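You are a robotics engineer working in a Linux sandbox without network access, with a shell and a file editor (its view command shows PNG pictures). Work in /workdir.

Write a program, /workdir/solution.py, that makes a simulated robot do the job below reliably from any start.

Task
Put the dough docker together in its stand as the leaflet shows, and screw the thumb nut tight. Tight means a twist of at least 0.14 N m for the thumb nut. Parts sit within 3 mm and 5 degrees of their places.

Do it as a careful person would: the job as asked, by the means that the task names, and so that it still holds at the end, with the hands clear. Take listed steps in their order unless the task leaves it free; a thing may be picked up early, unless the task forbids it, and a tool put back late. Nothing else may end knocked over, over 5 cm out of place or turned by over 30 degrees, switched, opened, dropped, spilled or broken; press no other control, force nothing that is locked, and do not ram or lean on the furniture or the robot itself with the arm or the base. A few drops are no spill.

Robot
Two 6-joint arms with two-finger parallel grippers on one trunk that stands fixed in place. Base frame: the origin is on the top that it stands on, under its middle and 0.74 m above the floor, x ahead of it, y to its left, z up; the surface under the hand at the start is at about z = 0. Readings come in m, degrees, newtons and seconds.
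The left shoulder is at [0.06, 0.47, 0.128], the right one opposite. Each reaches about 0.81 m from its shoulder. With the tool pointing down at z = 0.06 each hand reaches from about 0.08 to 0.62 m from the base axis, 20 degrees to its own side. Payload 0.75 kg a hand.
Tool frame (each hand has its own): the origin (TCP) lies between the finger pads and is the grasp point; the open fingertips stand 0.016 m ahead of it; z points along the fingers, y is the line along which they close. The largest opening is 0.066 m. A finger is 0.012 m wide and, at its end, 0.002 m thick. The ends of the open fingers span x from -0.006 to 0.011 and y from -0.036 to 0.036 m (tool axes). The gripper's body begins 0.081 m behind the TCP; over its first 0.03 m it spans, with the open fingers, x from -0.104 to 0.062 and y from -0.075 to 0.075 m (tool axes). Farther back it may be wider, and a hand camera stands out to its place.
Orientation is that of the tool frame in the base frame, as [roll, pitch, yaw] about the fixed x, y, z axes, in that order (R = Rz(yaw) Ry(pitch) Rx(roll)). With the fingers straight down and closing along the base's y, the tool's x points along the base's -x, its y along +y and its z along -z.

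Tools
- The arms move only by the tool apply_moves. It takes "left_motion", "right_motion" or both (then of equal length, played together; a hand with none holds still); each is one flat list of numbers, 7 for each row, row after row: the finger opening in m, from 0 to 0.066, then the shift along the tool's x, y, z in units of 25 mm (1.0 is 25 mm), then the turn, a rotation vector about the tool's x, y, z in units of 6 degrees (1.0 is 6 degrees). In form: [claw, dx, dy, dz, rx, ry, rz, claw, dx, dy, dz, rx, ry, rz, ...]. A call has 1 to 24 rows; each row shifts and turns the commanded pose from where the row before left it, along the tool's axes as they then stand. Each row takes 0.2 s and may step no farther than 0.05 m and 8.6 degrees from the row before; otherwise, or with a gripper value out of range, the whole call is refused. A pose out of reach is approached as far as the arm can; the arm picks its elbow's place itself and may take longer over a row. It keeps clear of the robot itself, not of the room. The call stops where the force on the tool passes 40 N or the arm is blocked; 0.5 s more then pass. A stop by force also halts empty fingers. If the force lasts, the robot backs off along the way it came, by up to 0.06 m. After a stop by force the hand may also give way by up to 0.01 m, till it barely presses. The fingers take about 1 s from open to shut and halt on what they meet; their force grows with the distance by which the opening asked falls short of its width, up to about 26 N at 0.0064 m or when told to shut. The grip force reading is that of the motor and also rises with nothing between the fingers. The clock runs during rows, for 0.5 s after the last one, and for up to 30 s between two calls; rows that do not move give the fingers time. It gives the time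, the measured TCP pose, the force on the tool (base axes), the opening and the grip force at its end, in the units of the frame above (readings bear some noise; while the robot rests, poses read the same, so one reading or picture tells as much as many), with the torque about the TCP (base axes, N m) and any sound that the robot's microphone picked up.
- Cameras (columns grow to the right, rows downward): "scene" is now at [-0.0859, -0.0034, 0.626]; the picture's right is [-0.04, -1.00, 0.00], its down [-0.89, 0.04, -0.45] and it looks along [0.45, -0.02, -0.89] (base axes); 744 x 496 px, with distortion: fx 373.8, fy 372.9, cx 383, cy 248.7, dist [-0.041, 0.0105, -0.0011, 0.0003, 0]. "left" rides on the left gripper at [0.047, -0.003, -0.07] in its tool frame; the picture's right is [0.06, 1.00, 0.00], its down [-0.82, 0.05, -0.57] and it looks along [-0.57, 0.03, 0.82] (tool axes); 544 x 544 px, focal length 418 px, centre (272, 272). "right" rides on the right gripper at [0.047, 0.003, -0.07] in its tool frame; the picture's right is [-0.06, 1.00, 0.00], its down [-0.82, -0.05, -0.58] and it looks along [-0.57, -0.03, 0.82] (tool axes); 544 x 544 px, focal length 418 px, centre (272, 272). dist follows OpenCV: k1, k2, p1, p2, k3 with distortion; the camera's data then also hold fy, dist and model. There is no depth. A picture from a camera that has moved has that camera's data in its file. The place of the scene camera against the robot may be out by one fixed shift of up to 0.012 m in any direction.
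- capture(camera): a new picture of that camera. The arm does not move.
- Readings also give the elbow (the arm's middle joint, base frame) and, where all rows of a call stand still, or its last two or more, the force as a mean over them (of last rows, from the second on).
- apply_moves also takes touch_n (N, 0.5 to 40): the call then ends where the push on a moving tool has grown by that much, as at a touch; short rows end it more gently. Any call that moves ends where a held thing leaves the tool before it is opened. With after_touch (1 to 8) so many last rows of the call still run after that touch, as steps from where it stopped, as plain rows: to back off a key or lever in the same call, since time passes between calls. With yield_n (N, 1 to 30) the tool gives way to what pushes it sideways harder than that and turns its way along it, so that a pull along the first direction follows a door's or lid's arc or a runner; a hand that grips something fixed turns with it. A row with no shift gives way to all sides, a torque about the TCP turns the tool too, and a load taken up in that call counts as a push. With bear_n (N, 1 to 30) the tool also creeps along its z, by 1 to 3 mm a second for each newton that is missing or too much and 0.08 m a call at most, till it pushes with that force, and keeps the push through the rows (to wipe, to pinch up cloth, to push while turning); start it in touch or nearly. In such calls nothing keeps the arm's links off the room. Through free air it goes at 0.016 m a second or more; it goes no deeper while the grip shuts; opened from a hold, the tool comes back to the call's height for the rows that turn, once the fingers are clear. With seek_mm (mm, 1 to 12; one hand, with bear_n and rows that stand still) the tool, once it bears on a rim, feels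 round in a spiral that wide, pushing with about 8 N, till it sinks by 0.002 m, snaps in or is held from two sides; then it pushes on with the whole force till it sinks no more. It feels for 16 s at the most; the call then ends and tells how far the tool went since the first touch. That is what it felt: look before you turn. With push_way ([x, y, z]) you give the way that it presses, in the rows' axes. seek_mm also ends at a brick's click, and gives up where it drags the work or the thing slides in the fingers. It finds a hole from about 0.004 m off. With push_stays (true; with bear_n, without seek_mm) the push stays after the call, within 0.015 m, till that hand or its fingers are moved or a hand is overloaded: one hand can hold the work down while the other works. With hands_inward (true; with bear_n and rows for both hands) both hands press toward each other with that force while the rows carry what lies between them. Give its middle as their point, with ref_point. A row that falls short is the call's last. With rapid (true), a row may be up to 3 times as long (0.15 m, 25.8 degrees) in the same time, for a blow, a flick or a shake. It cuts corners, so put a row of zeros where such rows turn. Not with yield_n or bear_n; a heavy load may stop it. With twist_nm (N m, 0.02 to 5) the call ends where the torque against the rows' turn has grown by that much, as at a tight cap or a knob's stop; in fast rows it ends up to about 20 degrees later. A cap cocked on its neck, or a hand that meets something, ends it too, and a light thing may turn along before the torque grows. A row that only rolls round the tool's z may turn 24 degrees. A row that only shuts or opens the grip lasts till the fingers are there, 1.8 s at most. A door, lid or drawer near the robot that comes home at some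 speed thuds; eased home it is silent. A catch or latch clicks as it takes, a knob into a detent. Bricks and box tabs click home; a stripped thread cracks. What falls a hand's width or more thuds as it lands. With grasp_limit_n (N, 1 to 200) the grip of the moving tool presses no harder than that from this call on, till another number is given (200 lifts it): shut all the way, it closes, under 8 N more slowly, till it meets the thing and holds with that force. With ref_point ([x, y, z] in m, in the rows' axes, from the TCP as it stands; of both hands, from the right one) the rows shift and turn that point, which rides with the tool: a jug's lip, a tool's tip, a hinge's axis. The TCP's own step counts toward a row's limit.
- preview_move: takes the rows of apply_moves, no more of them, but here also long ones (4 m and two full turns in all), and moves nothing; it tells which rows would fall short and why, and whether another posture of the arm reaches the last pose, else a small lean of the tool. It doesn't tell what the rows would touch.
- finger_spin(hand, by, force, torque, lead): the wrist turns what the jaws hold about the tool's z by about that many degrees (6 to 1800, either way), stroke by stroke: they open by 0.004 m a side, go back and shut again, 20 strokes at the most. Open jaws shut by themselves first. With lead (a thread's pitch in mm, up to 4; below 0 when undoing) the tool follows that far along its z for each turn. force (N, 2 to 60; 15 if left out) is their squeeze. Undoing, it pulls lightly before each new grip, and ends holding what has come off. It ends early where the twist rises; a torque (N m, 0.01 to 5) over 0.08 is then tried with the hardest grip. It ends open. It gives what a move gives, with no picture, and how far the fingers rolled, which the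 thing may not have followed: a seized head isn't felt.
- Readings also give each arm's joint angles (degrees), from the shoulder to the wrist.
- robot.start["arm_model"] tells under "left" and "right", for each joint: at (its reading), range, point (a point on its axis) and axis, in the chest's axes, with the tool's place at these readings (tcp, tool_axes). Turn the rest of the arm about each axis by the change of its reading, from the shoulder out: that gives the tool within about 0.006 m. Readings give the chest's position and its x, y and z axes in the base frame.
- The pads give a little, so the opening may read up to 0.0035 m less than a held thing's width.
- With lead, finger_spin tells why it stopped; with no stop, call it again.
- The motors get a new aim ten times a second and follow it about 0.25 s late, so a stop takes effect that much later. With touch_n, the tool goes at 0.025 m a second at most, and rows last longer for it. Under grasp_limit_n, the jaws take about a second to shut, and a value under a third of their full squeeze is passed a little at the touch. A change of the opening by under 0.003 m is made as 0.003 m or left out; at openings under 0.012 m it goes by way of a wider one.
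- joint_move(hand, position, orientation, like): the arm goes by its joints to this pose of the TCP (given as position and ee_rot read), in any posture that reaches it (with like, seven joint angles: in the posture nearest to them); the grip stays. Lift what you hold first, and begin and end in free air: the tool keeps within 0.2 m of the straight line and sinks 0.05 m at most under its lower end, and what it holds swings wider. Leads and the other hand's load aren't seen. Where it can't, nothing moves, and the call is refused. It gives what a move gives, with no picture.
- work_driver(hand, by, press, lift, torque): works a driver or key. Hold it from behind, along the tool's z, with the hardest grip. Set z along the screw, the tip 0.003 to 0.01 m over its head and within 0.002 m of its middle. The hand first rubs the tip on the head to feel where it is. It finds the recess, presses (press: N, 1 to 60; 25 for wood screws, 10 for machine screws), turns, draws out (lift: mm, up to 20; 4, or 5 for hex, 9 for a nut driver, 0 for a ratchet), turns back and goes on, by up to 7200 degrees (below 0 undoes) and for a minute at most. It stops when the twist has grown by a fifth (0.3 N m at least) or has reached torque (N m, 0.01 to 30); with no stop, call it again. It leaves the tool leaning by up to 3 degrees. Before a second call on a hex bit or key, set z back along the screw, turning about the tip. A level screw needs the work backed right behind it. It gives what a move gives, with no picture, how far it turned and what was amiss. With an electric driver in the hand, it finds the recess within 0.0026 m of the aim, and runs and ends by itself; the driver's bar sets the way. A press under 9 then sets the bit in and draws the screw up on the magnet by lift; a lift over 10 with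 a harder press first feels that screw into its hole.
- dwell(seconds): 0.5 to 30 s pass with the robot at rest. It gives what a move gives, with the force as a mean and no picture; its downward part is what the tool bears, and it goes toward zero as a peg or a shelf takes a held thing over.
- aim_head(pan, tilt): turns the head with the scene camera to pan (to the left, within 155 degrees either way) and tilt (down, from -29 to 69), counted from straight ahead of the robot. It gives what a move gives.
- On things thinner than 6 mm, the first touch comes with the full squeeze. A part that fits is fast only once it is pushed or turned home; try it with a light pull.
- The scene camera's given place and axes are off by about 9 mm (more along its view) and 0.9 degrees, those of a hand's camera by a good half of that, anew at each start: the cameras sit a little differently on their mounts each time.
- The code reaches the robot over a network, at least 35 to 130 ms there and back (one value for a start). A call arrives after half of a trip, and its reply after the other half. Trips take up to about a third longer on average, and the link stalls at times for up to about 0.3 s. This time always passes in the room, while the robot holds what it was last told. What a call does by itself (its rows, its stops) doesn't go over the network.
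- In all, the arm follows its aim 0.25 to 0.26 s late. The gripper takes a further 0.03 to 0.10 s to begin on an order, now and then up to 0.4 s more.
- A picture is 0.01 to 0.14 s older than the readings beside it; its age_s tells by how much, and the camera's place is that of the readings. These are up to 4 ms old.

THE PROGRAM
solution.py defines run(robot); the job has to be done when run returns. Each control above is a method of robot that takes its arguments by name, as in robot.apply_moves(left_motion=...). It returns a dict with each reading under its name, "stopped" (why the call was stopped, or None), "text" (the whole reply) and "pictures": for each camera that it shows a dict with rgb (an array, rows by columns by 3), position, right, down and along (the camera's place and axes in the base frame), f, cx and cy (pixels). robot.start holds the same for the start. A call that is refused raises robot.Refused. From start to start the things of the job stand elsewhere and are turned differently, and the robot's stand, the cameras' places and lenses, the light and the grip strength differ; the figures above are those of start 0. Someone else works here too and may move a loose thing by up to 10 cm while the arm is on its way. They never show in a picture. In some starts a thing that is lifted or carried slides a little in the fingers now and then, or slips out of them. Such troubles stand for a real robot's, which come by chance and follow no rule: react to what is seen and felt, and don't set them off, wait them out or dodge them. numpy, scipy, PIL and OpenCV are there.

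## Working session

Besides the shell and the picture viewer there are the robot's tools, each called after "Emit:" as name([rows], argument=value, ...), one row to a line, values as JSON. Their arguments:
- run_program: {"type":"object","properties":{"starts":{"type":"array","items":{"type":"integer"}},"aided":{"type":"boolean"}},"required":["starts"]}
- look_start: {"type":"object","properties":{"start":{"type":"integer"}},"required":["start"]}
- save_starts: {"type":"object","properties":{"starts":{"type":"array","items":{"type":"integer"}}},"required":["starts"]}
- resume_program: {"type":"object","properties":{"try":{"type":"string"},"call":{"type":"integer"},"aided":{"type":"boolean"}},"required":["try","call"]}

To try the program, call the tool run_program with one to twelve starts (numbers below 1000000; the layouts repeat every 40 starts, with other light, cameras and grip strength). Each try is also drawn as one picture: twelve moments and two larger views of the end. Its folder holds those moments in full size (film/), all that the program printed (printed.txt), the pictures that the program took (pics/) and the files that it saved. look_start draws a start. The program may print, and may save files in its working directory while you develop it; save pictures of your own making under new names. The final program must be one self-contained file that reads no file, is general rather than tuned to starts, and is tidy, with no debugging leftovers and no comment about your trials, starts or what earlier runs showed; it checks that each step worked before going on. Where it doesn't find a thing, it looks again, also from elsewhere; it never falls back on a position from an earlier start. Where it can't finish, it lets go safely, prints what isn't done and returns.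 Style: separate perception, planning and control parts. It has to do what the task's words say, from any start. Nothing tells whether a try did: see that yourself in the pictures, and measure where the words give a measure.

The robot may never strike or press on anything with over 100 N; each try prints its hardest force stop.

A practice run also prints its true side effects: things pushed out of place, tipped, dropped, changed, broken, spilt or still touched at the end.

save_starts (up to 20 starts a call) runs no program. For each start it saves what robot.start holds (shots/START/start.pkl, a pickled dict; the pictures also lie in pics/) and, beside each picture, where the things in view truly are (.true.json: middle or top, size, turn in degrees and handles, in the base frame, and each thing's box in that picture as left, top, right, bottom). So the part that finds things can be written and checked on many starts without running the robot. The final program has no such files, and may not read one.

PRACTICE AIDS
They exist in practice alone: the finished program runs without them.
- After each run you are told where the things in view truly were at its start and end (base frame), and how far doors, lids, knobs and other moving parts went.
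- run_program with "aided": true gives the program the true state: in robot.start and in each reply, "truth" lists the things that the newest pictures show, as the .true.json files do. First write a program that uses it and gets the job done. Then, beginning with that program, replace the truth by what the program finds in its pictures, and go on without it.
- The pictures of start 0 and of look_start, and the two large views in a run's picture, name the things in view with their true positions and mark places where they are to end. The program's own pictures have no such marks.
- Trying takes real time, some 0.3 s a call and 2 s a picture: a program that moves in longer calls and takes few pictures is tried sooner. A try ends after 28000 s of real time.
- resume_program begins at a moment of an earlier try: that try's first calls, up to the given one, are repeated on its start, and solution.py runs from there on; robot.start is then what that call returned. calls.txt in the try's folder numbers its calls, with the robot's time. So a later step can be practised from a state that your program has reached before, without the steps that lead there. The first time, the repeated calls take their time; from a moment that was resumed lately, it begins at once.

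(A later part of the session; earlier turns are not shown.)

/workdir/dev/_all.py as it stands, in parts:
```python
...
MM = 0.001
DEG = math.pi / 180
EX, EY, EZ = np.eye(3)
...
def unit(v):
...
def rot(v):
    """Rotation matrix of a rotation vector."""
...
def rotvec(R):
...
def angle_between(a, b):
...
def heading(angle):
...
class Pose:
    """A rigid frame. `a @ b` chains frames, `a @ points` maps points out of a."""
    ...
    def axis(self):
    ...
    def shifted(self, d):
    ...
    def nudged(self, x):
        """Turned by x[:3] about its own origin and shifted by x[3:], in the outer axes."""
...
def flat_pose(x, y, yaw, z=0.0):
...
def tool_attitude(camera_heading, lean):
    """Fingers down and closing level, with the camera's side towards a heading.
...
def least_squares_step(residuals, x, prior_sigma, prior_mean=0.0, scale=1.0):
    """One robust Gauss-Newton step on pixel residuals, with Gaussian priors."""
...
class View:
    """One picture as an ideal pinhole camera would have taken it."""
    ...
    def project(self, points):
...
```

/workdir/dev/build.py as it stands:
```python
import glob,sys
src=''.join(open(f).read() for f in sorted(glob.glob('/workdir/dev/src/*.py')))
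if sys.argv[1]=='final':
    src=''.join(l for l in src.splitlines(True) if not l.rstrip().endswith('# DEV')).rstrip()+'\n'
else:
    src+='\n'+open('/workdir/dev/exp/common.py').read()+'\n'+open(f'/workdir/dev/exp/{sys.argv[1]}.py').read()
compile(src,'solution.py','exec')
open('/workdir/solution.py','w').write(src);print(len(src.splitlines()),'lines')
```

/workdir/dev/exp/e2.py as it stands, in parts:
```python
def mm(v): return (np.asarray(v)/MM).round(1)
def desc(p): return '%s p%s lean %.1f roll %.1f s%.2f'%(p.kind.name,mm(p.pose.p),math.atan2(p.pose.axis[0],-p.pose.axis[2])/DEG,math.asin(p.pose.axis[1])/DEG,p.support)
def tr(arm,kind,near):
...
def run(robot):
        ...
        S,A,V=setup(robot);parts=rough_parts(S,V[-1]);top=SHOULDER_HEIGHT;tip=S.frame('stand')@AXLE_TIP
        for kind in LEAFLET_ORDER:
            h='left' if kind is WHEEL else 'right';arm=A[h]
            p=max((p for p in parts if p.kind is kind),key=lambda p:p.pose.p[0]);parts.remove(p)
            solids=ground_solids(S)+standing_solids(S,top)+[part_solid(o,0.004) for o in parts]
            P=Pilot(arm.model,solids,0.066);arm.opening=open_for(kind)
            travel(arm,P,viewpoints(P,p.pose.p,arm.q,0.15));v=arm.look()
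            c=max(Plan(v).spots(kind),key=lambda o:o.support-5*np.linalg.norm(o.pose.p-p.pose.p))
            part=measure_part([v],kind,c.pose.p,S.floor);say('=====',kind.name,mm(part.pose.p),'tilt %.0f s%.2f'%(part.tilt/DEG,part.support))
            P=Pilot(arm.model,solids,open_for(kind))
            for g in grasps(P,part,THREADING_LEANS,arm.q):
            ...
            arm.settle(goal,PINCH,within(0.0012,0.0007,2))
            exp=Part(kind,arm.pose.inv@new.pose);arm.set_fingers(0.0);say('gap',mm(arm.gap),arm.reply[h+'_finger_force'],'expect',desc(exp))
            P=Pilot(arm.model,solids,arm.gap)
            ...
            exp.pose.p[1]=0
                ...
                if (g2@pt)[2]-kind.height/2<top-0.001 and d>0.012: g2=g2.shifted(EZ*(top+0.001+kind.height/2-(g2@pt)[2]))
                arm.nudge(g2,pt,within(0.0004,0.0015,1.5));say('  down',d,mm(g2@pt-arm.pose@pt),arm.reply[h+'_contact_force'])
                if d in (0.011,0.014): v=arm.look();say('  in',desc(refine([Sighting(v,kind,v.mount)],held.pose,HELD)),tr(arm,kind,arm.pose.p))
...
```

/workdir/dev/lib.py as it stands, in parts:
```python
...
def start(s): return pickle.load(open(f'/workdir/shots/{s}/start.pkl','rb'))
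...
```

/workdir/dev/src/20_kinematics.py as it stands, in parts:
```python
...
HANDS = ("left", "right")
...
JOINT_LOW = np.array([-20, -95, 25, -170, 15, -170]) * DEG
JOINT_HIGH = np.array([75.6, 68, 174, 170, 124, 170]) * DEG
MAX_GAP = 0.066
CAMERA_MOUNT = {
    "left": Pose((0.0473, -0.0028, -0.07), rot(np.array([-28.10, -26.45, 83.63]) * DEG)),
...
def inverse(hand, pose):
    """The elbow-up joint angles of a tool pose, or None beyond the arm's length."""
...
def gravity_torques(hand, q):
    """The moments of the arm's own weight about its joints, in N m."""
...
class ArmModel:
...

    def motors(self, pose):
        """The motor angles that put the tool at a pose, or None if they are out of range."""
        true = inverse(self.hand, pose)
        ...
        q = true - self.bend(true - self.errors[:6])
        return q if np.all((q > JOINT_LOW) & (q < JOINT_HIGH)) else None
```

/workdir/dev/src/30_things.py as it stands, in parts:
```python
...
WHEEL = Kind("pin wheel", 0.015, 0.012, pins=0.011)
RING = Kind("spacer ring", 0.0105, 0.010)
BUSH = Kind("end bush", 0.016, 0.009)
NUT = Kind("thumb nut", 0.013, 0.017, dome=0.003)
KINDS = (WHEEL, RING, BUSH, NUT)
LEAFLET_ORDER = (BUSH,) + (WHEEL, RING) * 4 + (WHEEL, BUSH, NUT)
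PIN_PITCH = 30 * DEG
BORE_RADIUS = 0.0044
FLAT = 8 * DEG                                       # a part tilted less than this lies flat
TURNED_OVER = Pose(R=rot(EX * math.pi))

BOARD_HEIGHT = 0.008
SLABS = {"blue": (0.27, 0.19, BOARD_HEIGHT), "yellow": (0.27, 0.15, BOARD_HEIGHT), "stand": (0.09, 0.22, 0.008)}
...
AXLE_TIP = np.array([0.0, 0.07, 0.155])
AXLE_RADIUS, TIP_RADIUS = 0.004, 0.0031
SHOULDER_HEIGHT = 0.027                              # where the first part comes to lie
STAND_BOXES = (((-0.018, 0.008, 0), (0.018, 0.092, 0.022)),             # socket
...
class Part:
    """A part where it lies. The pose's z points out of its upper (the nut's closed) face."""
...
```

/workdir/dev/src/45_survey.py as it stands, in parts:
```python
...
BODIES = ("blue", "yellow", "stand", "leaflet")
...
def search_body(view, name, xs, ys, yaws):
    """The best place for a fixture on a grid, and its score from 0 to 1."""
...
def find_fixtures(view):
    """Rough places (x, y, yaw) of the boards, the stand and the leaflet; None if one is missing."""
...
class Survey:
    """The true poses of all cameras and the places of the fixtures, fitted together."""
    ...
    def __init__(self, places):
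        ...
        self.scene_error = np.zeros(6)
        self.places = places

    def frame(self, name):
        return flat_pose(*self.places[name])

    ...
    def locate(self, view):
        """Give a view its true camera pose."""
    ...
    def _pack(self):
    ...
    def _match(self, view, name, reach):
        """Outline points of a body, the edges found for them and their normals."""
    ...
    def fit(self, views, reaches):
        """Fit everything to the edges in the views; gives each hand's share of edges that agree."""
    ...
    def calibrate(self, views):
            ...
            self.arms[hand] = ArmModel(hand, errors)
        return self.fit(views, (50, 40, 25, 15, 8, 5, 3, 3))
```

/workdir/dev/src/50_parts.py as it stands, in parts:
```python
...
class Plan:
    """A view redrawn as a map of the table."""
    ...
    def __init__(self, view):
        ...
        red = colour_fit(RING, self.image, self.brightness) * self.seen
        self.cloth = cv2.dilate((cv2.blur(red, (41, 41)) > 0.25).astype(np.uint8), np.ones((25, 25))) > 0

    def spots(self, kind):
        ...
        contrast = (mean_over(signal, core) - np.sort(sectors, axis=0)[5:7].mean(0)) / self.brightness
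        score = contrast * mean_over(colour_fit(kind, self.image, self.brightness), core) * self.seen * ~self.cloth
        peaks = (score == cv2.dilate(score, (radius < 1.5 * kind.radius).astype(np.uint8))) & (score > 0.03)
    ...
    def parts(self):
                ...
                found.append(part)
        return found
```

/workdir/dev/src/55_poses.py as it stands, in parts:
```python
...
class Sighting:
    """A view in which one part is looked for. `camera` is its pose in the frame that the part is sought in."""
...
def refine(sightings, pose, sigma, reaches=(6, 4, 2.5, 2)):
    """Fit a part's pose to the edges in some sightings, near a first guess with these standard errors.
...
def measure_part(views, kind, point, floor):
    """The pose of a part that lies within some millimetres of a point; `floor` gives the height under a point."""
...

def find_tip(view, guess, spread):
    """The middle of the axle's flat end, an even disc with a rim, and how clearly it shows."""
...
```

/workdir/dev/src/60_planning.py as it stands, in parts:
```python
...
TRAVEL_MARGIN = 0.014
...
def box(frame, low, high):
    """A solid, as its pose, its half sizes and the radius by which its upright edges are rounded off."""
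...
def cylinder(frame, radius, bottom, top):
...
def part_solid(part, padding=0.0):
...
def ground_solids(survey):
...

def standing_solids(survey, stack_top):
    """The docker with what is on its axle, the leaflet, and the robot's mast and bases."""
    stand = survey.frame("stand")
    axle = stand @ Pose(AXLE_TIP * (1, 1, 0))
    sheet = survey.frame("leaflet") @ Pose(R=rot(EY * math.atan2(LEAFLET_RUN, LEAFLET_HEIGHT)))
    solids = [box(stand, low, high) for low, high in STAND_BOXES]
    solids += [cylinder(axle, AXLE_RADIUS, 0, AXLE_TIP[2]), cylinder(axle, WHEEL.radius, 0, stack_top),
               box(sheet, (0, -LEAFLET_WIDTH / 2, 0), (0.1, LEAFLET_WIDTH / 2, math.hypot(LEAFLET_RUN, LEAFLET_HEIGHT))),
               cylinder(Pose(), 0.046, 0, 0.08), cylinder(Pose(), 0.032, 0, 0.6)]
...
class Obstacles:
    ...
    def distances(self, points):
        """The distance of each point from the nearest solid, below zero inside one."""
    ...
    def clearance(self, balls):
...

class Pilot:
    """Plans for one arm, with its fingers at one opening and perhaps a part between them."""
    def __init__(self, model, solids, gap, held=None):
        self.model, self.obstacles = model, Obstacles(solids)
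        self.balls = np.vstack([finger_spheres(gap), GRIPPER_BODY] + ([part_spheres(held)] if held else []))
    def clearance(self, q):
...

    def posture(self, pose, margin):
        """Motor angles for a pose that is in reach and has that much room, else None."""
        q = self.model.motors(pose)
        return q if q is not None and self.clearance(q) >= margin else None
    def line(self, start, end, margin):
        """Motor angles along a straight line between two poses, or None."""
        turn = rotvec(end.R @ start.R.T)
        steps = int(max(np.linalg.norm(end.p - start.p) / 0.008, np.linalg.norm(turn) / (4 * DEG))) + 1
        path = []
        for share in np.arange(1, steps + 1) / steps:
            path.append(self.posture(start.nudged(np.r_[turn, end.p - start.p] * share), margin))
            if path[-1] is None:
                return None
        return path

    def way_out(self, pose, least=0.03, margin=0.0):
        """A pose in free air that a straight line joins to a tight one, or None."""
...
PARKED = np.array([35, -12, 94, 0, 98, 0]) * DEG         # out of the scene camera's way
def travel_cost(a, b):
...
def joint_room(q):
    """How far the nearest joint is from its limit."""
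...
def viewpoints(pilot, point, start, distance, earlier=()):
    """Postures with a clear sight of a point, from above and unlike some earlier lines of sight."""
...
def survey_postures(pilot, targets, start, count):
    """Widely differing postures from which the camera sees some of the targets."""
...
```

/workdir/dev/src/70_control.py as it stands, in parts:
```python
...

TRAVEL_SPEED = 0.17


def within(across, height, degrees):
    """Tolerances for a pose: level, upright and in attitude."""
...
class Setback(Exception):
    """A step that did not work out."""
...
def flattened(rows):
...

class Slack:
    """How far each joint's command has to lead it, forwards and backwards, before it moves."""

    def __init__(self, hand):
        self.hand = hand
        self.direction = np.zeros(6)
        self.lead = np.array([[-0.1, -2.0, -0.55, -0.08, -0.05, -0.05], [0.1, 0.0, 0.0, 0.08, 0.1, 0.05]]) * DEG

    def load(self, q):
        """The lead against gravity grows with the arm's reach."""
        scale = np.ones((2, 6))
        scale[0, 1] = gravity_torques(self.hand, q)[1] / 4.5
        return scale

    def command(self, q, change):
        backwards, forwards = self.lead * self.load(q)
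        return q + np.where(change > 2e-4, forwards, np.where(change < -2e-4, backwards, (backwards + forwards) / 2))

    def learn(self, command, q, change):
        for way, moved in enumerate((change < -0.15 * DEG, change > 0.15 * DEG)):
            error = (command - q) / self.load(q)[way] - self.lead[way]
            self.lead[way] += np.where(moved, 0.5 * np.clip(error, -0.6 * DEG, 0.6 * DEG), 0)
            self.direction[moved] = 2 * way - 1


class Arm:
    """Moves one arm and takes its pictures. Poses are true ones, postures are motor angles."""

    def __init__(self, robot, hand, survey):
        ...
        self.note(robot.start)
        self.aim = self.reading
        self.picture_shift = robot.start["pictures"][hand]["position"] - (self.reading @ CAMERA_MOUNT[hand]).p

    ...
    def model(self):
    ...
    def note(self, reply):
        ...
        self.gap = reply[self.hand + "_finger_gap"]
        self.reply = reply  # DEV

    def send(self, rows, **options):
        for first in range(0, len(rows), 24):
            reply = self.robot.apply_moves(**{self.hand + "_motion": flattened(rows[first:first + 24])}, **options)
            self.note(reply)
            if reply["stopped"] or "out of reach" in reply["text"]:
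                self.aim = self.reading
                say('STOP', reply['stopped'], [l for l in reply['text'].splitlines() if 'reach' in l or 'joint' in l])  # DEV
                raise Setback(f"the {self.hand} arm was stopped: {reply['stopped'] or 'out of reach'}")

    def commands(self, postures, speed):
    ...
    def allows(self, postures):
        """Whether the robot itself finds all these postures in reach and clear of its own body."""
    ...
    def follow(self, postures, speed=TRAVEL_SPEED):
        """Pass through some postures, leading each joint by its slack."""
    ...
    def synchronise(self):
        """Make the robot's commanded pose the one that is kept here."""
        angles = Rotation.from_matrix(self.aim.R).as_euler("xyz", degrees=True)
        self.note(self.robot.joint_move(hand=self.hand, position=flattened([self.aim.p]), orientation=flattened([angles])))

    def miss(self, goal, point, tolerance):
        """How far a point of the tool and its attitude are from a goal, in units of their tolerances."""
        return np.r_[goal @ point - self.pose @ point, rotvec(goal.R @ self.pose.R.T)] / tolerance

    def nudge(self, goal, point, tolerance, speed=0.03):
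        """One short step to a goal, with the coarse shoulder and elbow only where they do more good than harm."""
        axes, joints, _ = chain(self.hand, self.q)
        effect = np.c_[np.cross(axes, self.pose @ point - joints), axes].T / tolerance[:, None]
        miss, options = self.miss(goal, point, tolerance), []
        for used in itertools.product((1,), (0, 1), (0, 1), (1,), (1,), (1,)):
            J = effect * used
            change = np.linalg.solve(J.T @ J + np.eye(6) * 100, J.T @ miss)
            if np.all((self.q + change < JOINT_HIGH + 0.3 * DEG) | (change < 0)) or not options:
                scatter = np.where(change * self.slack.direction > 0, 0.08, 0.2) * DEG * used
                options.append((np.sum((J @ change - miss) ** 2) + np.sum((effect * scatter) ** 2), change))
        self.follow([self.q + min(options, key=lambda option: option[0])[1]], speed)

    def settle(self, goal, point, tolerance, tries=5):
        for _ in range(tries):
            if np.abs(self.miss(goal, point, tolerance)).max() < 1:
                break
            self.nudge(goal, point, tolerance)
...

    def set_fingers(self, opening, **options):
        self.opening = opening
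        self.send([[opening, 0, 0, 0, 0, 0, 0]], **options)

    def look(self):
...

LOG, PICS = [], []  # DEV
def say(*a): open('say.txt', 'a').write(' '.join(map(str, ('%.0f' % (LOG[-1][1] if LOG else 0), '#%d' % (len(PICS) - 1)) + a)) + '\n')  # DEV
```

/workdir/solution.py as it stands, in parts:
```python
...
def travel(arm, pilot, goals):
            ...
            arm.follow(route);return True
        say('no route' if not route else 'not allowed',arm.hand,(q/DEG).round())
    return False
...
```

```bash
cd /workdir/dev; python3 - <<'E'
import re
def sub(f,a,b):
    s=open(f).read();assert s.count(a)==1,(f,a,s.count(a));open(f,'w').write(s.replace(a,b))
# kinematics
sub('src/20_kinematics.py','''    def motors(self, pose):
        """The motor angles that put the tool at a pose, or None if they are out of range."""''','''    def motors(self, pose, leeway=0.0):
        """The motor angles that put the tool at a pose, or None if they are out of range."""''')
sub('src/20_kinematics.py','np.all((q > JOINT_LOW) & (q < JOINT_HIGH))','np.all((q > JOINT_LOW - leeway) & (q < JOINT_HIGH + leeway))')
sub('src/20_kinematics.py','MAX_GAP = 0.066\n','JOINT_LEEWAY = 0.5 * DEG                             # for small corrections to a planned posture\nMAX_GAP = 0.066\n')
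# things
sub('src/30_things.py','SHOULDER_HEIGHT = 0.027 ','SHOULDER_HEIGHT = 0.026 ')
sub('src/30_things.py','''PIN_PITCH = 30 * DEG
''','''PIN_PITCH = 30 * DEG
THREAD_LENGTH = 0.008                                # how far the nut sinks from resting on the axle to its seat
TIGHT = 0.14                                         # N m
''')
# survey
sub('src/45_survey.py','''        self.places = places

''','''        self.places = places
        self.last_seen = {}

''')
sub('src/45_survey.py','''        return self.fit(views, (50, 40, 25, 15, 8, 5, 3, 3))
''','''        return self.fit(views, (50, 40, 25, 15, 8, 5, 3, 3))

    def _fit_body(self, view, name, place):
        """A fixture's place from one view alone, and how many of its edges agree with that."""
        kept, agreeing = self.places[name], 0
        for reach in (10, 5, 3, 2):
            self.places[name] = place
            match = self._match(view, name, reach)
            if match is None:
                break
            points, found, normals = match[2:]

            def residuals(trial):
                return np.sum((view.project(flat_pose(*trial) @ points) - found) * normals, 1)

            for _ in range(2):
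                place = least_squares_step(residuals, place, (0.01, 0.01, 0.05), place, scale=max(0.6, reach / 5))
            agreeing = np.sum(np.abs(residuals(place)) < 1)
        self.places[name] = kept
        return place, agreeing

    def track(self, view):
        """Let the fixtures' places follow whatever has moved since the last scene picture."""
        for name in BODIES:
            before, usual = self.last_seen.setdefault(name, self._fit_body(view, name, self.places[name]))
            place, agreeing = self._fit_body(view, name, before)
            if agreeing < 0.5 * usual:
                steps = np.arange(-0.112, 0.113, 0.008)
                rough, _ = search_body(view, name, before[0] + steps, before[1] + steps, before[2] + np.arange(-16, 17, 4) * DEG)
                place, agreeing = self._fit_body(view, name, rough)
            if agreeing > 0.6 * usual and np.linalg.norm((place - before) * (1, 1, 0.1)) > 0.002:
                say('fixture moved', name, (place - before).round(4), agreeing, usual)  # DEV
                self.places[name] = self.places[name] + place - before
                self.last_seen[name] = place, usual
''')
# parts
sub('src/50_parts.py','''        self.cloth = cv2.dilate((cv2.blur(red, (41, 41)) > 0.25).astype(np.uint8), np.ones((25, 25))) > 0
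''','''        self.cloth = cv2.blur(red, (41, 41)) > 0.25
        self.bare = self.seen * (cv2.dilate(self.cloth.astype(np.uint8), np.ones((25, 25))) == 0)

    def cloth_points(self):
        return self.points[::18, ::18][self.cloth[::18, ::18]]
''')
sub('src/50_parts.py','core) * self.seen * ~self.cloth','core) * self.bare')
sub('src/50_parts.py','''        return found

''','''        return found


def spot_near(view, kind, point):
    """Where a view shows a part that is expected within a few centimetres of a point, or None."""
    spots = [spot for spot in Plan(view).spots(kind) if np.linalg.norm((spot.pose.p - point)[:2]) < 0.03]
    return max(spots, key=lambda spot: spot.support - 5 * np.linalg.norm(spot.pose.p - point)).pose.p if spots else None

''')
# planning
sub('src/60_planning.py','''    def posture(self, pose, margin):
        """Motor angles for a pose that is in reach and has that much room, else None."""
        q = self.model.motors(pose)''','''    def posture(self, pose, margin, leeway=0.0):
        """Motor angles for a pose that is in reach and has that much room, else None."""
        q = self.model.motors(pose, leeway)''')
sub('src/60_planning.py','''        turn = rotvec(end.R @ start.R.T)
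        steps = int(max(np.linalg.norm(end.p - start.p) / 0.008, np.linalg.norm(turn) / (4 * DEG))) + 1
        path = []
        for share in np.arange(1, steps + 1) / steps:
            path.append(self.posture(start.nudged(np.r_[turn, end.p - start.p] * share), margin))
            if path[-1] is None:
                return None
        return path
''','''        path = []
        for pose in poses_between(start, end):
            path.append(self.posture(pose, margin, JOINT_LEEWAY))
            if path[-1] is None:
                return None
        return path
''')
sub('src/60_planning.py','''class Pilot:''','''def poses_between(start, end):
    turn = rotvec(end.R @ start.R.T)
    steps = int(max(np.linalg.norm(end.p - start.p) / 0.008, np.linalg.norm(turn) / (4 * DEG))) + 1
    return [start.nudged(np.r_[turn, end.p - start.p] * (k + 1) / steps) for k in range(steps)]


class Pilot:''')
sub('src/60_planning.py','''def standing_solids(survey, stack_top):
    """The docker with what is on its axle, the leaflet, and the robot's mast and bases."""
    stand = survey.frame("stand")
    axle = stand @ Pose(AXLE_TIP * (1, 1, 0))
    sheet''','''def axle_solids(survey, mounted):
    """The axle and the parts on it."""
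    foot = survey.frame("stand") @ Pose(AXLE_TIP * (1, 1, 0))
    tops = SHOULDER_HEIGHT + np.cumsum([kind.height for kind in mounted])
    stack = [cylinder(foot, kind.radius, 0, top) for kind, top in zip(mounted, tops)]
    return stack[-3:] + [cylinder(foot, AXLE_RADIUS, 0, AXLE_TIP[2])]


def standing_solids(survey):
    """The stand with the docker's frame, the leaflet, and the robot's mast and bases."""
    stand = survey.frame("stand")
    sheet''')
sub('src/60_planning.py','''    solids += [cylinder(axle, AXLE_RADIUS, 0, AXLE_TIP[2]), cylinder(axle, WHEEL.radius, 0, stack_top),
               box(sheet''','''    solids += [box(sheet''')
# control
s=open('src/70_control.py').read()
a=s.index('class Slack:');b=s.index('class Arm:')
s=s[:a]+'''class Slack:
    """How far each joint's command has to lead it, backwards and forwards, before it moves."""

    PER_LOAD = np.array([[0, -0.245, -0.17, -0.8, -0.3, 0], [0, -0.09, -0.02, -0.8, -0.3, 0]]) * DEG

    def __init__(self, hand):
        self.hand = hand
        self.direction = np.zeros(6)
        self.unloaded = np.array([[-0.12, -0.8, -0.3, -0.1, -0.15, -0.1], [0.12, 0.4, 0.3, 0.1, 0.15, 0.1]]) * DEG

    def leads(self, q):
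        return self.unloaded + self.PER_LOAD * gravity_torques(self.hand, q)

    def command(self, q, change):
        backwards, forwards = self.leads(q)
        return q + np.where(change > 2e-4, forwards, np.where(change < -2e-4, backwards, (backwards + forwards) / 2))

    def learn(self, command, q, change):
        errors = command - q - self.leads(q)
        for way, moved in enumerate((change < -0.15 * DEG, change > 0.15 * DEG)):
            self.unloaded[way] += np.where(moved, 0.35 * np.clip(errors[way], -0.5 * DEG, 0.5 * DEG), 0)
            self.direction[moved] = 2 * way - 1


'''+s[b:]
open('src/70_control.py','w').write(s)
sub('src/70_control.py','''        self.reply = reply  # DEV

    def send(self, rows, **options):
        for first in range(0, len(rows), 24):
            reply = self.robot.apply_moves(**{self.hand + "_motion": flattened(rows[first:first + 24])}, **options)
            self.note(reply)
            if reply["stopped"] or "out of reach" in reply["text"]:
                self.aim = self.reading
                say('STOP', reply['stopped'], [l for l in reply['text'].splitlines() if 'reach' in l or 'joint' in l])  # DEV
                raise Setback(f"the {self.hand} arm was stopped: {reply['stopped'] or 'out of reach'}")
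''','''        self.twist = -float(self.reading.axis @ reply[self.hand + "_ft_torque"])
        self.reply = NOW[0] = reply  # DEV

    def send(self, rows, **options):
        """Play some rows; gives False if they ended at a rising twist, as asked for."""
        for first in range(0, len(rows), 24):
            reply = self.robot.apply_moves(**{self.hand + "_motion": flattened(rows[first:first + 24])}, **options)
            self.note(reply)
            if reply["stopped"] or "out of reach" in reply["text"]:
                self.aim, self.in_step = self.reading, "is now the measured one" in (reply["stopped"] or "")
                if "twist_nm" in options and "torque grew" in reply["text"]:
                    return False
                raise Setback(f"the {self.hand} arm was stopped: {reply['stopped'] or 'out of reach'}")
        return True
''')
sub('src/70_control.py','''        self.aim = self.reading
        self.picture_shift''','''        self.aim, self.in_step = self.reading, False
        self.picture_shift''')
sub('src/70_control.py','''orientation=flattened([angles])))
''','''orientation=flattened([angles])))
        self.in_step = True

    def glide(self, goal, speed=0.06):
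        """Go to a pose along a straight line."""
        path = [self.model.motors(pose, JOINT_LEEWAY) for pose in poses_between(self.pose, goal)]
        if path[-1] is None:
            raise Setback(f"the {self.hand} arm cannot reach that far")
        self.follow([q for q in path if q is not None], speed)

    def roll(self, angle, step, **options):
        """Turn the last joint alone, clockwise as seen from the wrist."""
        count = math.ceil(abs(angle) / step)
        self.aim = self.aim @ Pose(R=rot(EZ * angle))
        return self.send([[self.opening, 0, 0, 0, 0, 0, angle / count / (6 * DEG)]] * count, **options)

    def steady_twist(self):
        readings = [self.twist]
        for _ in range(2):
            self.note(self.robot.dwell(seconds=0.5))
            readings.append(self.twist)
        return np.mean(readings)
''')
sub('src/70_control.py','''    def set_fingers(self, opening, **options):
        self.opening = opening
        self.send([[opening, 0, 0, 0, 0, 0, 0]], **options)
''','''    def open(self, opening):
        self.opening = opening
        self.send([[opening, 0, 0, 0, 0, 0, 0]], grasp_limit_n=FULL_GRIP)

    def grip(self, force):
        self.opening = 0.0
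        self.send([[0.0, 0, 0, 0, 0, 0, 0]], grasp_limit_n=force)
''')
sub('src/70_control.py','TRAVEL_SPEED = 0.17\n','TRAVEL_SPEED = 0.17\nGENTLE_GRIP, WHEEL_GRIP, FULL_GRIP = 7, 16, 200      # N\n')
sub('src/70_control.py','''LOG, PICS = [], []  # DEV
def say(*a): open('say.txt', 'a').write(' '.join(map(str, ('%.0f' % (LOG[-1][1] if LOG else 0), '#%d' % (len(PICS) - 1)) + a)) + '\\n')  # DEV
''','''LOG, PICS, NOW, REC = [], [], [{}], []  # DEV
def say(*a): open('say.txt', 'a').write(' '.join(map(str, ('%.0f' % NOW[0].get('time_s', 0), '#%d' % (len(PICS) - 1)) + a)) + '\\n')  # DEV
def mm(v): return (np.asarray(v) / MM).round(1)  # DEV
def desc(p): return 'p%s lean %.1f roll %.1f s%.2f' % (mm(p.pose.p), math.atan2(p.pose.axis[0], -p.pose.axis[2]) / DEG, math.asin(p.pose.axis[1]) / DEG, p.support)  # DEV
def rec(tag, **k): REC.append(dict(tag=tag, pic=len(PICS) - 1, t=NOW[0].get('time_s'), **{n: (v.p, v.R) if isinstance(v, Pose) else v for n, v in k.items()}))  # DEV
''')
E
cat > src/65_grasps.py <<'E'
# =============================================================================
# Planning: what is on the bench, and how to take, lay down, thread and screw
# =============================================================================

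class Bench:
    """What is known of the bench: the fixtures, the parts on the axle and those still lying about."""

    def __init__(self, survey):
        self.survey = survey
        self.mounted = []
        self.loose = []
        self.cloth = np.zeros((0, 3))
        self.false_spots, self.troublesome = [], []

    @property
    def stand(self):
        return self.survey.frame("stand")

    @property
    def stack_top(self):
        return SHOULDER_HEIGHT + sum(kind.height for kind in self.mounted)

    def seat(self, kind):
        """Where the next part comes to lie on the axle."""
        return self.stand @ Pose((*AXLE_TIP[:2], self.stack_top + kind.height / 2))

    def upright_solids(self):
        return standing_solids(self.survey) + axle_solids(self.survey, self.mounted)

    def solids(self, without=None, padding=0.003):
        """All that a hand has to keep off, but for any loose part at one point."""
        parts = [part_solid(part, padding) for part in self.loose
                 if without is None or np.linalg.norm((part.pose.p - without)[:2]) > part.kind.radius + 0.008]
        cloth = [cylinder(Pose(point * (1, 1, 0)), 0.018, 0, 0.02) for point in self.cloth]
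        return ground_solids(self.survey) + self.upright_solids() + parts + cloth

    def candidates(self, view, spots):
        """Those spots of a view that can be loose parts, the likeliest first."""
        upright, boards = Obstacles(self.upright_solids()), Obstacles(ground_solids(self.survey)[:2])
        likely = []
        for spot in spots:
            point = spot.pose.p
            hidden = upright.distances(np.linspace(point, view.pose.p, 120)).min() < 0.002
            known = any(kind is spot.kind and np.linalg.norm(point - other) < 0.015 for kind, other in self.false_spots)
            if point[0] > -0.09 and abs(point[1]) < 0.5 and not hidden and not known:
                astray = boards.distances(point[None])[0] > 0.035
                likely.append(Part(spot.kind, spot.pose, spot.support * (0.4 if astray else 1)))
        return sorted(likely, key=lambda spot: -spot.support)

    def update(self, view):
        """Take in a new picture of the scene camera."""
        self.survey.track(view)
        plan = Plan(view)
        spots = self.candidates(view, plan.parts())
        self.loose = [spot for kind in KINDS for spot in [s for s in spots if s.kind is kind][:self.still_needed(kind)]]
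        self.cloth = np.array([point for point in plan.cloth_points() if abs(point[1]) < 0.46]).reshape(-1, 3)

    def still_needed(self, kind):
        return LEAFLET_ORDER.count(kind) - self.mounted.count(kind)

    def easiest(self, kind):
        """The loose part of a kind to go for next, or None."""
        def burden(spot):
            failures = sum(np.linalg.norm((spot.pose.p - point)[:2]) < 0.02 for point in self.troublesome)
            return failures - min(spot.support, 0.2) * 4 - spot.pose.p[0]

        return min((spot for spot in self.loose if spot.kind is kind), key=burden, default=None)


PINCH = np.array([0.0035, 0.0, 0.0125])              # the point between the pads that meets a part's axis
# Leans of the fingers against a part's axis, the best first, with which it is held firmly and can be threaded.
THREADING_LEANS = {kind: np.array((15, 9, 21, 3) if kind is WHEEL else (24, 30, 18, 36, 41)) * DEG for kind in KINDS}
ALL_LEANS = np.array(sorted(range(-175, 180, 8), key=lambda lean: abs(lean - 15))) * DEG
STEEPEST_TOOL = -0.45                                # the least downward share of the fingers' direction


class Visit:
    """A tight tool pose and the pose in free air from which a straight line leads to it."""

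    def __init__(self, tool, free):
        self.tool, self.free = tool, free


def open_for(kind):
    return min(MAX_GAP, 2 * kind.radius + 0.016)


def awkwardness(q, start):
    """A cost for postures near a joint's limit or far from the present one."""
    return 0.3 * travel_cost(start, q) + max(0.0, 1 - joint_room(q) / (4 * DEG))


def visits(pilot, options, up, margin, most_rise):
    """Those of some (cost, tool, posture) that have room, once risen a little, and a way out."""
    for _, tool, q in sorted(options, key=lambda option: option[0]):
        rise = max(0.0, margin - pilot.clearance(q)) / up[2]
        tool = tool.shifted(rise * up)
        if rise < most_rise and pilot.posture(tool, margin - 0.0003) is not None:
            free = pilot.way_out(tool, margin=margin - 0.001)
            if free:
                yield Visit(tool, free)


def grasps(pilot, part, leans, start, skews=(0.0,), most_rise=0.0037):
    """Ways to pinch a part across its diameter, the best first.

    A wheel is taken between two pins on each side, or by single pins where the fingers lean too far for that.
    """
    pitch = PIN_PITCH if part.kind is WHEEL else 12 * DEG
    options = []
    for (rank, lean), skew, turn in itertools.product(enumerate(leans), skews, np.arange(0, 2 * math.pi - 0.01, pitch)):
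        turn += pitch / 2 if -10 * DEG < lean < 26 * DEG else 0
        attitude = part.pose.R @ rot(EZ * turn) @ rot(EX * skew) @ tool_attitude(0, lean)
        tool = Pose(part.pose.p - attitude @ PINCH, attitude)
        q = pilot.model.motors(tool) if attitude[2, 2] < STEEPEST_TOOL else None
        if q is not None:
            options.append((0.12 * rank + 3 * abs(attitude[2, 1]) + 3 * abs(skew) + awkwardness(q, start), tool, q))
    up = part.pose.axis if part.tilt < 60 * DEG else EZ
    return visits(pilot, options, up, 0.0004 if part.kind is WHEEL else 0.001, most_rise)


def clear_spots(bench, model, kind, near):
    """Points on the boards with room for a part and the fingers, the handiest first."""
    spots = []
    for name in ("blue", "yellow"):
        length, width = (size / 2 - kind.radius - 0.008 for size in SLABS[name][:2])
        grid = itertools.product(np.linspace(-length, length, 13), np.linspace(-width, width, 7), [BOARD_HEIGHT])
        spots += list(bench.survey.frame(name) @ np.array(list(grid)))
    others = Obstacles(bench.solids(without=near)[len(SLABS) + 1:])
    options = []
    for spot, room in zip(spots, others.distances(np.array(spots) + (0, 0, 0.008)) - kind.radius):
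        q = inverse(model.hand, Pose(spot, tool_attitude(0, 0)))
        if q is not None and room > 0.006:
            options.append((np.linalg.norm(spot - near) - 6 * min(room, 0.025) + max(0.0, q[0] - 70 * DEG), spot))
    return [spot for _, spot in sorted(options, key=lambda option: option[0])]


def lay_downs(pilot, held, spots, start):
    """Ways to set the part in the hand down on some spots, as nearly flat as can be."""
    level = Pose(R=rot(EZ * math.atan2(held.pose.R[1, 1], held.pose.R[1, 0])))
    for tilt, spot in itertools.product(np.array([0, 15, 30, 45, 70, 90]) * DEG, spots):
        height = held.kind.radius * math.sin(tilt) + held.kind.height / 2 * math.cos(tilt)
        options = []
        for face in (Pose(),) if held.kind is NUT else (Pose(), TURNED_OVER):
            for turn, tip in itertools.product(np.arange(24) * 15 * DEG, {-tilt, tilt}):
                lying = Pose(spot + EZ * (height + 0.001), rot(EZ * turn) @ rot(EX * tip))
                tool = lying @ (held.pose @ level @ face).inv
                q = pilot.model.motors(tool) if tool.axis[2] < STEEPEST_TOOL else None
                if q is not None:
                    options.append((awkwardness(q, start), tool, q))
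        yield from itertools.islice(visits(pilot, options, EZ, 0.0015, 0.004), 3)


LOOK_HEIGHT = 0.02                                   # of a part over the axle's tip while the tip is sought
THREADING_DEPTH = 0.02


def on_tip(held, tip, attitude):
    """The tool pose in which the part in the hand just meets the axle's tip."""
    return Pose(tip + EZ * held.kind.height / 2, attitude) @ held.pose.inv


def tip_lookouts(model, held, level):
    """Tool poses near one at the tip from which the camera sees the tip past the part in the hand."""
    ahead = unit(level.R[:, 0] * (1, 1, 0))
    overhang = ahead @ (level @ model.mount.p - level @ held.pose.p)
    back = (held.kind.radius + 0.009 - 0.21 * overhang) / 0.79
    return [level.shifted(LOOK_HEIGHT * EZ - (back + more) * ahead + aside * np.cross(EZ, ahead))
            for more, aside in ((0, 0), (0.004, 0.012), (0.004, -0.012), (0.014, 0), (0.014, 0.02), (0.014, -0.02))]


def threading_attitudes(pilot, held, tip, stand):
    """Upright attitudes in which the part in the hand can go on the axle; a wheel's pins line up with the stand."""
    options = []
    for turn in np.arange(0, 2 * math.pi - 0.01, PIN_PITCH / (1 if held.kind is WHEEL else 2)):
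        attitude = stand.R @ rot(EZ * turn)
        level = on_tip(held, tip, attitude)
        poses = level, level.shifted(-THREADING_DEPTH * EZ), tip_lookouts(pilot.model, held, level)[0]
        postures = [pilot.posture(pose, 0.008) for pose in poses]
        if all(q is not None for q in postures):
            q = postures[0]
            cramped = max(max(0.0, 1 - joint_room(p) / (3 * DEG)) for p in postures)
            options.append((2 * cramped + abs(q[3]) + 0.12 * gravity_torques(pilot.model.hand, q)[1] + 0.05 * abs(q[5]), attitude))
    return [attitude for _, attitude in sorted(options, key=lambda option: option[0])]


def threadable_leans(pilot, kind, tip, stand):
    """Those leans of a grasp with which this arm can bring a part of a kind onto the axle."""
    in_hand = (Part(kind, Pose(PINCH, (rot(EZ * PIN_PITCH / 2) @ tool_attitude(0, lean)).T)) for lean in THREADING_LEANS[kind])
    return [lean for lean, held in zip(THREADING_LEANS[kind], in_hand) if threading_attitudes(pilot, held, tip, stand)]


NUT_GRIP = np.array([0.0, 0.0, 0.01])                # the nut's middle lies on the last joint's axis
STROKE_START, STROKE = 150 * DEG, 280 * DEG


def clockwise(hand):
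    """The sign of the last joint's motion that screws the nut on."""
    return -1 if hand == "left" else 1


def screwing_pose(pilot, centre):
    """The most nearly upright tool pose at the start of a stroke round the nut, as (lean, pose), or None."""
    for lean, turn in itertools.product(np.arange(0, 9, 0.75) * DEG, range(0, 360, 15)):
        attitude = rot(heading(turn * DEG) * lean) @ tool_attitude(0, 0)
        q = inverse(pilot.model.hand, Pose(centre - attitude @ NUT_GRIP, attitude))
        if q is not None:
            attitude = attitude @ rot(EZ * (-STROKE_START - clockwise(pilot.model.hand) * q[5]))
            tool = Pose(centre - attitude @ NUT_GRIP, attitude)
            sweep = (tool @ Pose(R=rot(EZ * angle)) for angle in np.linspace(0, STROKE, 12))
            q = pilot.model.motors(tool)
            if q is not None and joint_room(q) > 0.2 * DEG and all(pilot.posture(pose, 0.01) is not None for pose in sweep):
                return lean, tool
    return None


E
cat > src/80_job.py <<'E'
# =============================================================================
# Control: the job
# =============================================================================

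ATTEMPTS = 10                                        # for each part
LEAST_SUPPORT = {WHEEL: 0.42, RING: 0.55, BUSH: 0.55, NUT: 0.42}
AT_PART = within(0.001, 0.0007, 2)
OVER_TIP = within(0.0005, 0.003, 1.5)
ALONG_AXLE = within(0.0004, 0.0015, 1.5)
ROUND_NUT = within(0.0006, 0.002, 1.2)
TWIST_AIM = 0.24                                     # N m, well over what counts as tight


class Job:
    def __init__(self, robot):
        self.robot = robot
        self.bench, self.arms = None, {}
        self.in_hand = {}
        self.tips = {}
        self.nut_start = None

    # ---- getting about

    def pilot(self, arm, solids=None):
        held = self.in_hand.get(arm.hand)
        return Pilot(arm.model, solids or self.bench.solids(), arm.gap if held else max(arm.gap, arm.opening), held)

    def back_off(self, arm, pilot):
        """Leave a tight place along a straight line."""
        room = pilot.clearance(arm.q)
        if room < TRAVEL_MARGIN / 2:
            arm.glide(pilot.way_out(arm.pose, margin=min(0.0, room) - 0.002) or arm.pose.shifted(0.03 * EZ))
        if not arm.in_step:
            arm.synchronise()

    def try_travel(self, arm, pilot, goal, onwards=()):
        route = pilot.route(arm.q, goal)
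        if route is None or not arm.allows(route + list(onwards)):
            say('  no route' if route is None else '  not allowed', arm.hand, (goal / DEG).round())  # DEV
            return False
        arm.follow(route)
        return True

    def travel(self, arm, goals, solids=None):
        """Go to the first of some postures to which there is a way."""
        pilot = self.pilot(arm, solids)
        self.back_off(arm, pilot)
        if not any(self.try_travel(arm, pilot, goal) for goal in itertools.islice(goals, 10)):
            raise Setback(f"the {arm.hand} arm finds no way")

    def approach(self, arm, options):
        """Go to the free end of the first of some visits to which there is a way; gives that visit or None."""
        pilot = self.pilot(arm)
        self.back_off(arm, pilot)
        for visit in itertools.islice(options, 12):
            if self.try_travel(arm, pilot, arm.model.motors(visit.free), [arm.model.motors(visit.tool)]):
                return visit
        return None

    def park(self):
        for arm in self.arms.values():
            if np.abs(arm.q - PARKED).max() > 3 * DEG:
                self.travel(arm, [PARKED])

    def scene_view(self):
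        picture = self.robot.capture(camera="scene")["pictures"]["scene"]
        PICS.append(('scene', picture, 0, NOW[0].get('time_s'), None))  # DEV
        return View("scene", picture)

    def scan(self):
        self.park()
        self.bench.update(self.bench.survey.locate(self.scene_view()))

    # ---- getting ready

    def find_bench(self):
        """Find the fixtures, turning the head if they don't show at once."""
        view = View("scene", self.robot.start["pictures"]["scene"])
        for pan, tilt in ((0, 62), (0, 52), (20, 60), (-20, 60), (None, None)):
            places = find_fixtures(view)
            if places:
                survey = Survey(places)
                survey.fit([view], (6, 3))
                return Bench(survey)
            if pan is not None:
                self.robot.aim_head(pan=pan, tilt=tilt)
                view = self.scene_view()
        raise Setback("the stand and the boards are not to be seen")

    def survey_views(self, arm, targets, count):
        """Look at some points of the table from widely differing postures."""
        solids = self.bench.solids() + [box(Pose(), (-1, -1, 0), (1, 1, 0.03))]
        pilot = self.pilot(arm, solids)
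        for q in survey_postures(pilot, targets, arm.q, count):
            if self.try_travel(arm, pilot, q):
                yield arm.look()

    def set_up(self):
        """Find the bench, and measure the errors of the arms and cameras against it."""
        self.bench = self.find_bench()
        survey = self.bench.survey
        self.arms = {hand: Arm(self.robot, hand, survey) for hand in HANDS}
        for arm in self.arms.values():
            self.try_travel(arm, self.pilot(arm), PARKED)
            arm.synchronise()
        views = []
        for count in (9, 13):
            for arm, board in zip(self.arms.values(), ("blue", "yellow")):
                corners = np.array(list(itertools.product((-0.35, 0.35), (-0.35, 0.35), [0]))) * SLABS[board]
                views += self.survey_views(arm, [*(survey.frame(board) @ corners), self.bench.stand @ (0, 0.05, 0)], count)
                self.park()
            agreement = survey.calibrate(views + [self.scene_view()])
            say('cal', {h: round(float(a), 2) for h, a in agreement.items()}, len(views))  # DEV
            rec('cal', x=survey._pack())  # DEV
            if min(agreement.values()) > 0.7:
                return
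        raise Setback("the cameras' pictures do not agree on where things are")

    # ---- finding and taking a part

    def search(self, kind):
        """Look for a part all over the table with the hand cameras."""
        say('SEARCH', kind.name)  # DEV
        for arm in self.arms.values():
            side = 1 if arm.hand == "left" else -1
            targets = [np.array([x, side * y, 0]) for x in (0.02, 0.14, 0.27) for y in (0.03, 0.18, 0.34)]
            arm.open(MAX_GAP)
            for view in self.survey_views(arm, targets, 12):
                spots = self.bench.candidates(view, Plan(view).spots(kind))
                if spots and spots[0].support > 0.04:
                    self.park()
                    return spots[0]
            self.park()
        self.bench.false_spots.clear()
        raise Setback(f"no {kind.name} is to be found")

    def inspect(self, arm, spot):
        """The exact pose of a part, from two close views."""
        kind, point, views, points = spot.kind, spot.pose.p, [], []
        arm.opening = open_for(kind)
        for _ in range(2):
            self.travel(arm, viewpoints(self.pilot(arm), point, arm.q, 0.15, [view.pose.p - point for view in views]))
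            views.append(arm.look())
            points += [p for p in [spot_near(views[-1], kind, point)] if p is not None]
            point = points[0] if points else point
        part = measure_part(views, kind, point, self.bench.survey.floor)
        say('inspect', arm.hand, mm(part.pose.p), 'off', mm(part.pose.p - spot.pose.p), 'tilt %.0f s%.2f' % (part.tilt / DEG, part.support), len(points))  # DEV
        rec('inspect', kind=kind.name, pose=part.pose, support=part.support, spot=spot.pose.p)  # DEV
        if part.support < LEAST_SUPPORT[kind]:
            self.bench.false_spots.append((kind, spot.pose.p))
            raise Setback(f"there is no {kind.name} where one seemed to lie")
        return part

    def check_held(self, arm, view):
        """Measure anew how the part lies in the hand."""
        before = self.in_hand[arm.hand]
        held = find_held(view, before)
        say('  held', desc(held), 'gap', mm(arm.gap))  # DEV
        rec('held', kind=held.kind.name, pose=held.pose, before=before.pose, support=held.support, gap=arm.gap)  # DEV
        if held.support < LEAST_SUPPORT[held.kind] or not fits_gap(held.kind, arm.gap):
            raise Setback(f"the {held.kind.name} does not sit well in the fingers")
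        self.in_hand[arm.hand] = held
        return held

    def take(self, arm, part, visit):
        """From the free end of a visit, look once more, go in, pinch the part and lift it."""
        kind = part.kind
        now = find_again(arm.look(), part)
        say('  again', mm(now.pose.p - part.pose.p), 's%.2f' % now.support)  # DEV
        rec('again', kind=kind.name, pose=now.pose, before=part.pose, support=now.support)  # DEV
        if now.support < LEAST_SUPPORT[kind]:
            raise Setback(f"the {kind.name} is no longer where it was")
        goal = now.pose @ part.pose.inv @ visit.tool
        arm.glide(goal.shifted(0.004 * unit(visit.free.p - visit.tool.p)))
        arm.settle(goal, PINCH, AT_PART, 6)
        if np.linalg.norm(goal @ PINCH - arm.pose @ PINCH) > 0.003:
            raise Setback(f"the fingers did not get round the {kind.name}")
        expected = Part(kind, arm.pose.inv @ now.pose)
        arm.grip(GENTLE_GRIP)
        say('  gap', mm(arm.gap), 'expect', desc(expected))  # DEV
        if not fits_gap(kind, arm.gap):
            raise Setback(f"the fingers missed the {kind.name}")
        arm.grip(WHEEL_GRIP if kind is WHEEL else FULL_GRIP)
        expected.pose.p[1] = 0
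        self.in_hand[arm.hand] = expected
        arm.glide(visit.free)

    def lay_down(self, arm):
        """Set the part in the hand on a clear spot of a board."""
        held = self.in_hand[arm.hand]
        spots = clear_spots(self.bench, arm.model, held.kind, arm.pose.p * (1, 1, 0))[:24:3]
        fingers = Pilot(arm.model, self.bench.solids(), arm.gap + 0.005)
        visit = self.approach(arm, lay_downs(fingers, held, spots, arm.q))
        if visit is None:
            raise Setback(f"there is no place to lay the {held.kind.name} down")
        say('lay down', mm(visit.tool @ held.pose.p), 'tilt %.0f' % (Part(held.kind, visit.tool @ held.pose).tilt / DEG))  # DEV
        arm.glide(visit.tool.shifted(0.003 * EZ))
        arm.settle(visit.tool, held.pose.p, within(0.003, 0.0012, 4), 3)
        self.let_go(arm)
        arm.glide(visit.free)

    def let_go(self, arm):
        held = self.in_hand.pop(arm.hand)
        arm.open(open_for(held.kind))

    def tip_for(self, arm):
        """Where this arm last found the axle's tip, or where the stand's place puts it."""
        return self.bench.stand @ self.tips.get(arm.hand, AXLE_TIP)

    def grasp_options(self, arm, part):
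        """Sets of grasps, each with whether it suits the axle; the later ones only serve to move a part."""
        def pilot(opening, padding):
            return Pilot(arm.model, self.bench.solids(part.pose.p, padding), opening)

        wide, narrow = pilot(open_for(part.kind), 0.003), pilot(min(MAX_GAP, 2 * part.kind.radius + 0.01), -0.002)
        at_axle = Pilot(arm.model, standing_solids(self.bench.survey), 2 * part.kind.radius)
        leans = threadable_leans(at_axle, part.kind, self.tip_for(arm), self.bench.stand)
        yield True, wide, grasps(wide, part, leans, arm.q)
        yield True, narrow, grasps(narrow, part, leans, arm.q)
        yield False, narrow, grasps(narrow, part, ALL_LEANS, arm.q)
        yield False, narrow, grasps(narrow, part, ALL_LEANS, arm.q, np.array([0, -11, 11, -22, 22]) * DEG, 0.0055)

    def fetch(self, kind):
        """Take a part in a grasp that suits the axle, and give the arm; or move one to a better place, and give None."""
        self.scan()
        spot = self.bench.easiest(kind) or self.search(kind)
        say('=====', len(self.bench.mounted), kind.name, mm(spot.pose.p), 's%.2f' % spot.support, 'loose', len(self.bench.loose))  # DEV
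        self.bench.troublesome.append(spot.pose.p)
        for arm in sorted(self.arms.values(), key=lambda a: np.linalg.norm(a.pose.p - spot.pose.p)):
            part = self.inspect(arm, spot)
            self.bench.loose = [part if other is spot else other for other in self.bench.loose]
            for suits_axle, pilot, options in self.grasp_options(arm, part):
                arm.opening = pilot.gap
                visit = self.approach(arm, options)
                if visit:
                    say('  grasp', suits_axle, mm(pilot.gap), (arm.q / DEG).round())  # DEV
                    self.take(arm, part, visit)
                    self.bench.loose = [other for other in self.bench.loose if other is not part]
                    self.check_held(arm, arm.look())
                    if suits_axle:
                        return arm
                    self.lay_down(arm)
                    return None
            self.park()
        raise Setback(f"neither hand can take the {kind.name}")

    # ---- threading

    def go_to_axle(self, arm):
        """Bring the part in the hand beside the axle's tip; gives the attitude that it is to go on in."""
        held, tip = self.in_hand[arm.hand], self.tip_for(arm)
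        pilot = self.pilot(arm)
        self.back_off(arm, pilot)
        for attitude in threading_attitudes(self.pilot(arm, standing_solids(self.bench.survey)), held, tip, self.bench.stand):
            level = on_tip(held, tip, attitude)
            if self.try_travel(arm, pilot, arm.model.motors(tip_lookouts(arm.model, held, level)[0]), [arm.model.motors(level)]):
                say('at axle', (arm.q / DEG).round())  # DEV
                return attitude
        raise Setback(f"the {held.kind.name} cannot be brought to the axle like this")

    def sight_tip(self, arm, attitude):
        """Look for the axle's tip until two findings agree; gives it or None."""
        held, guess = self.in_hand[arm.hand], self.tip_for(arm)
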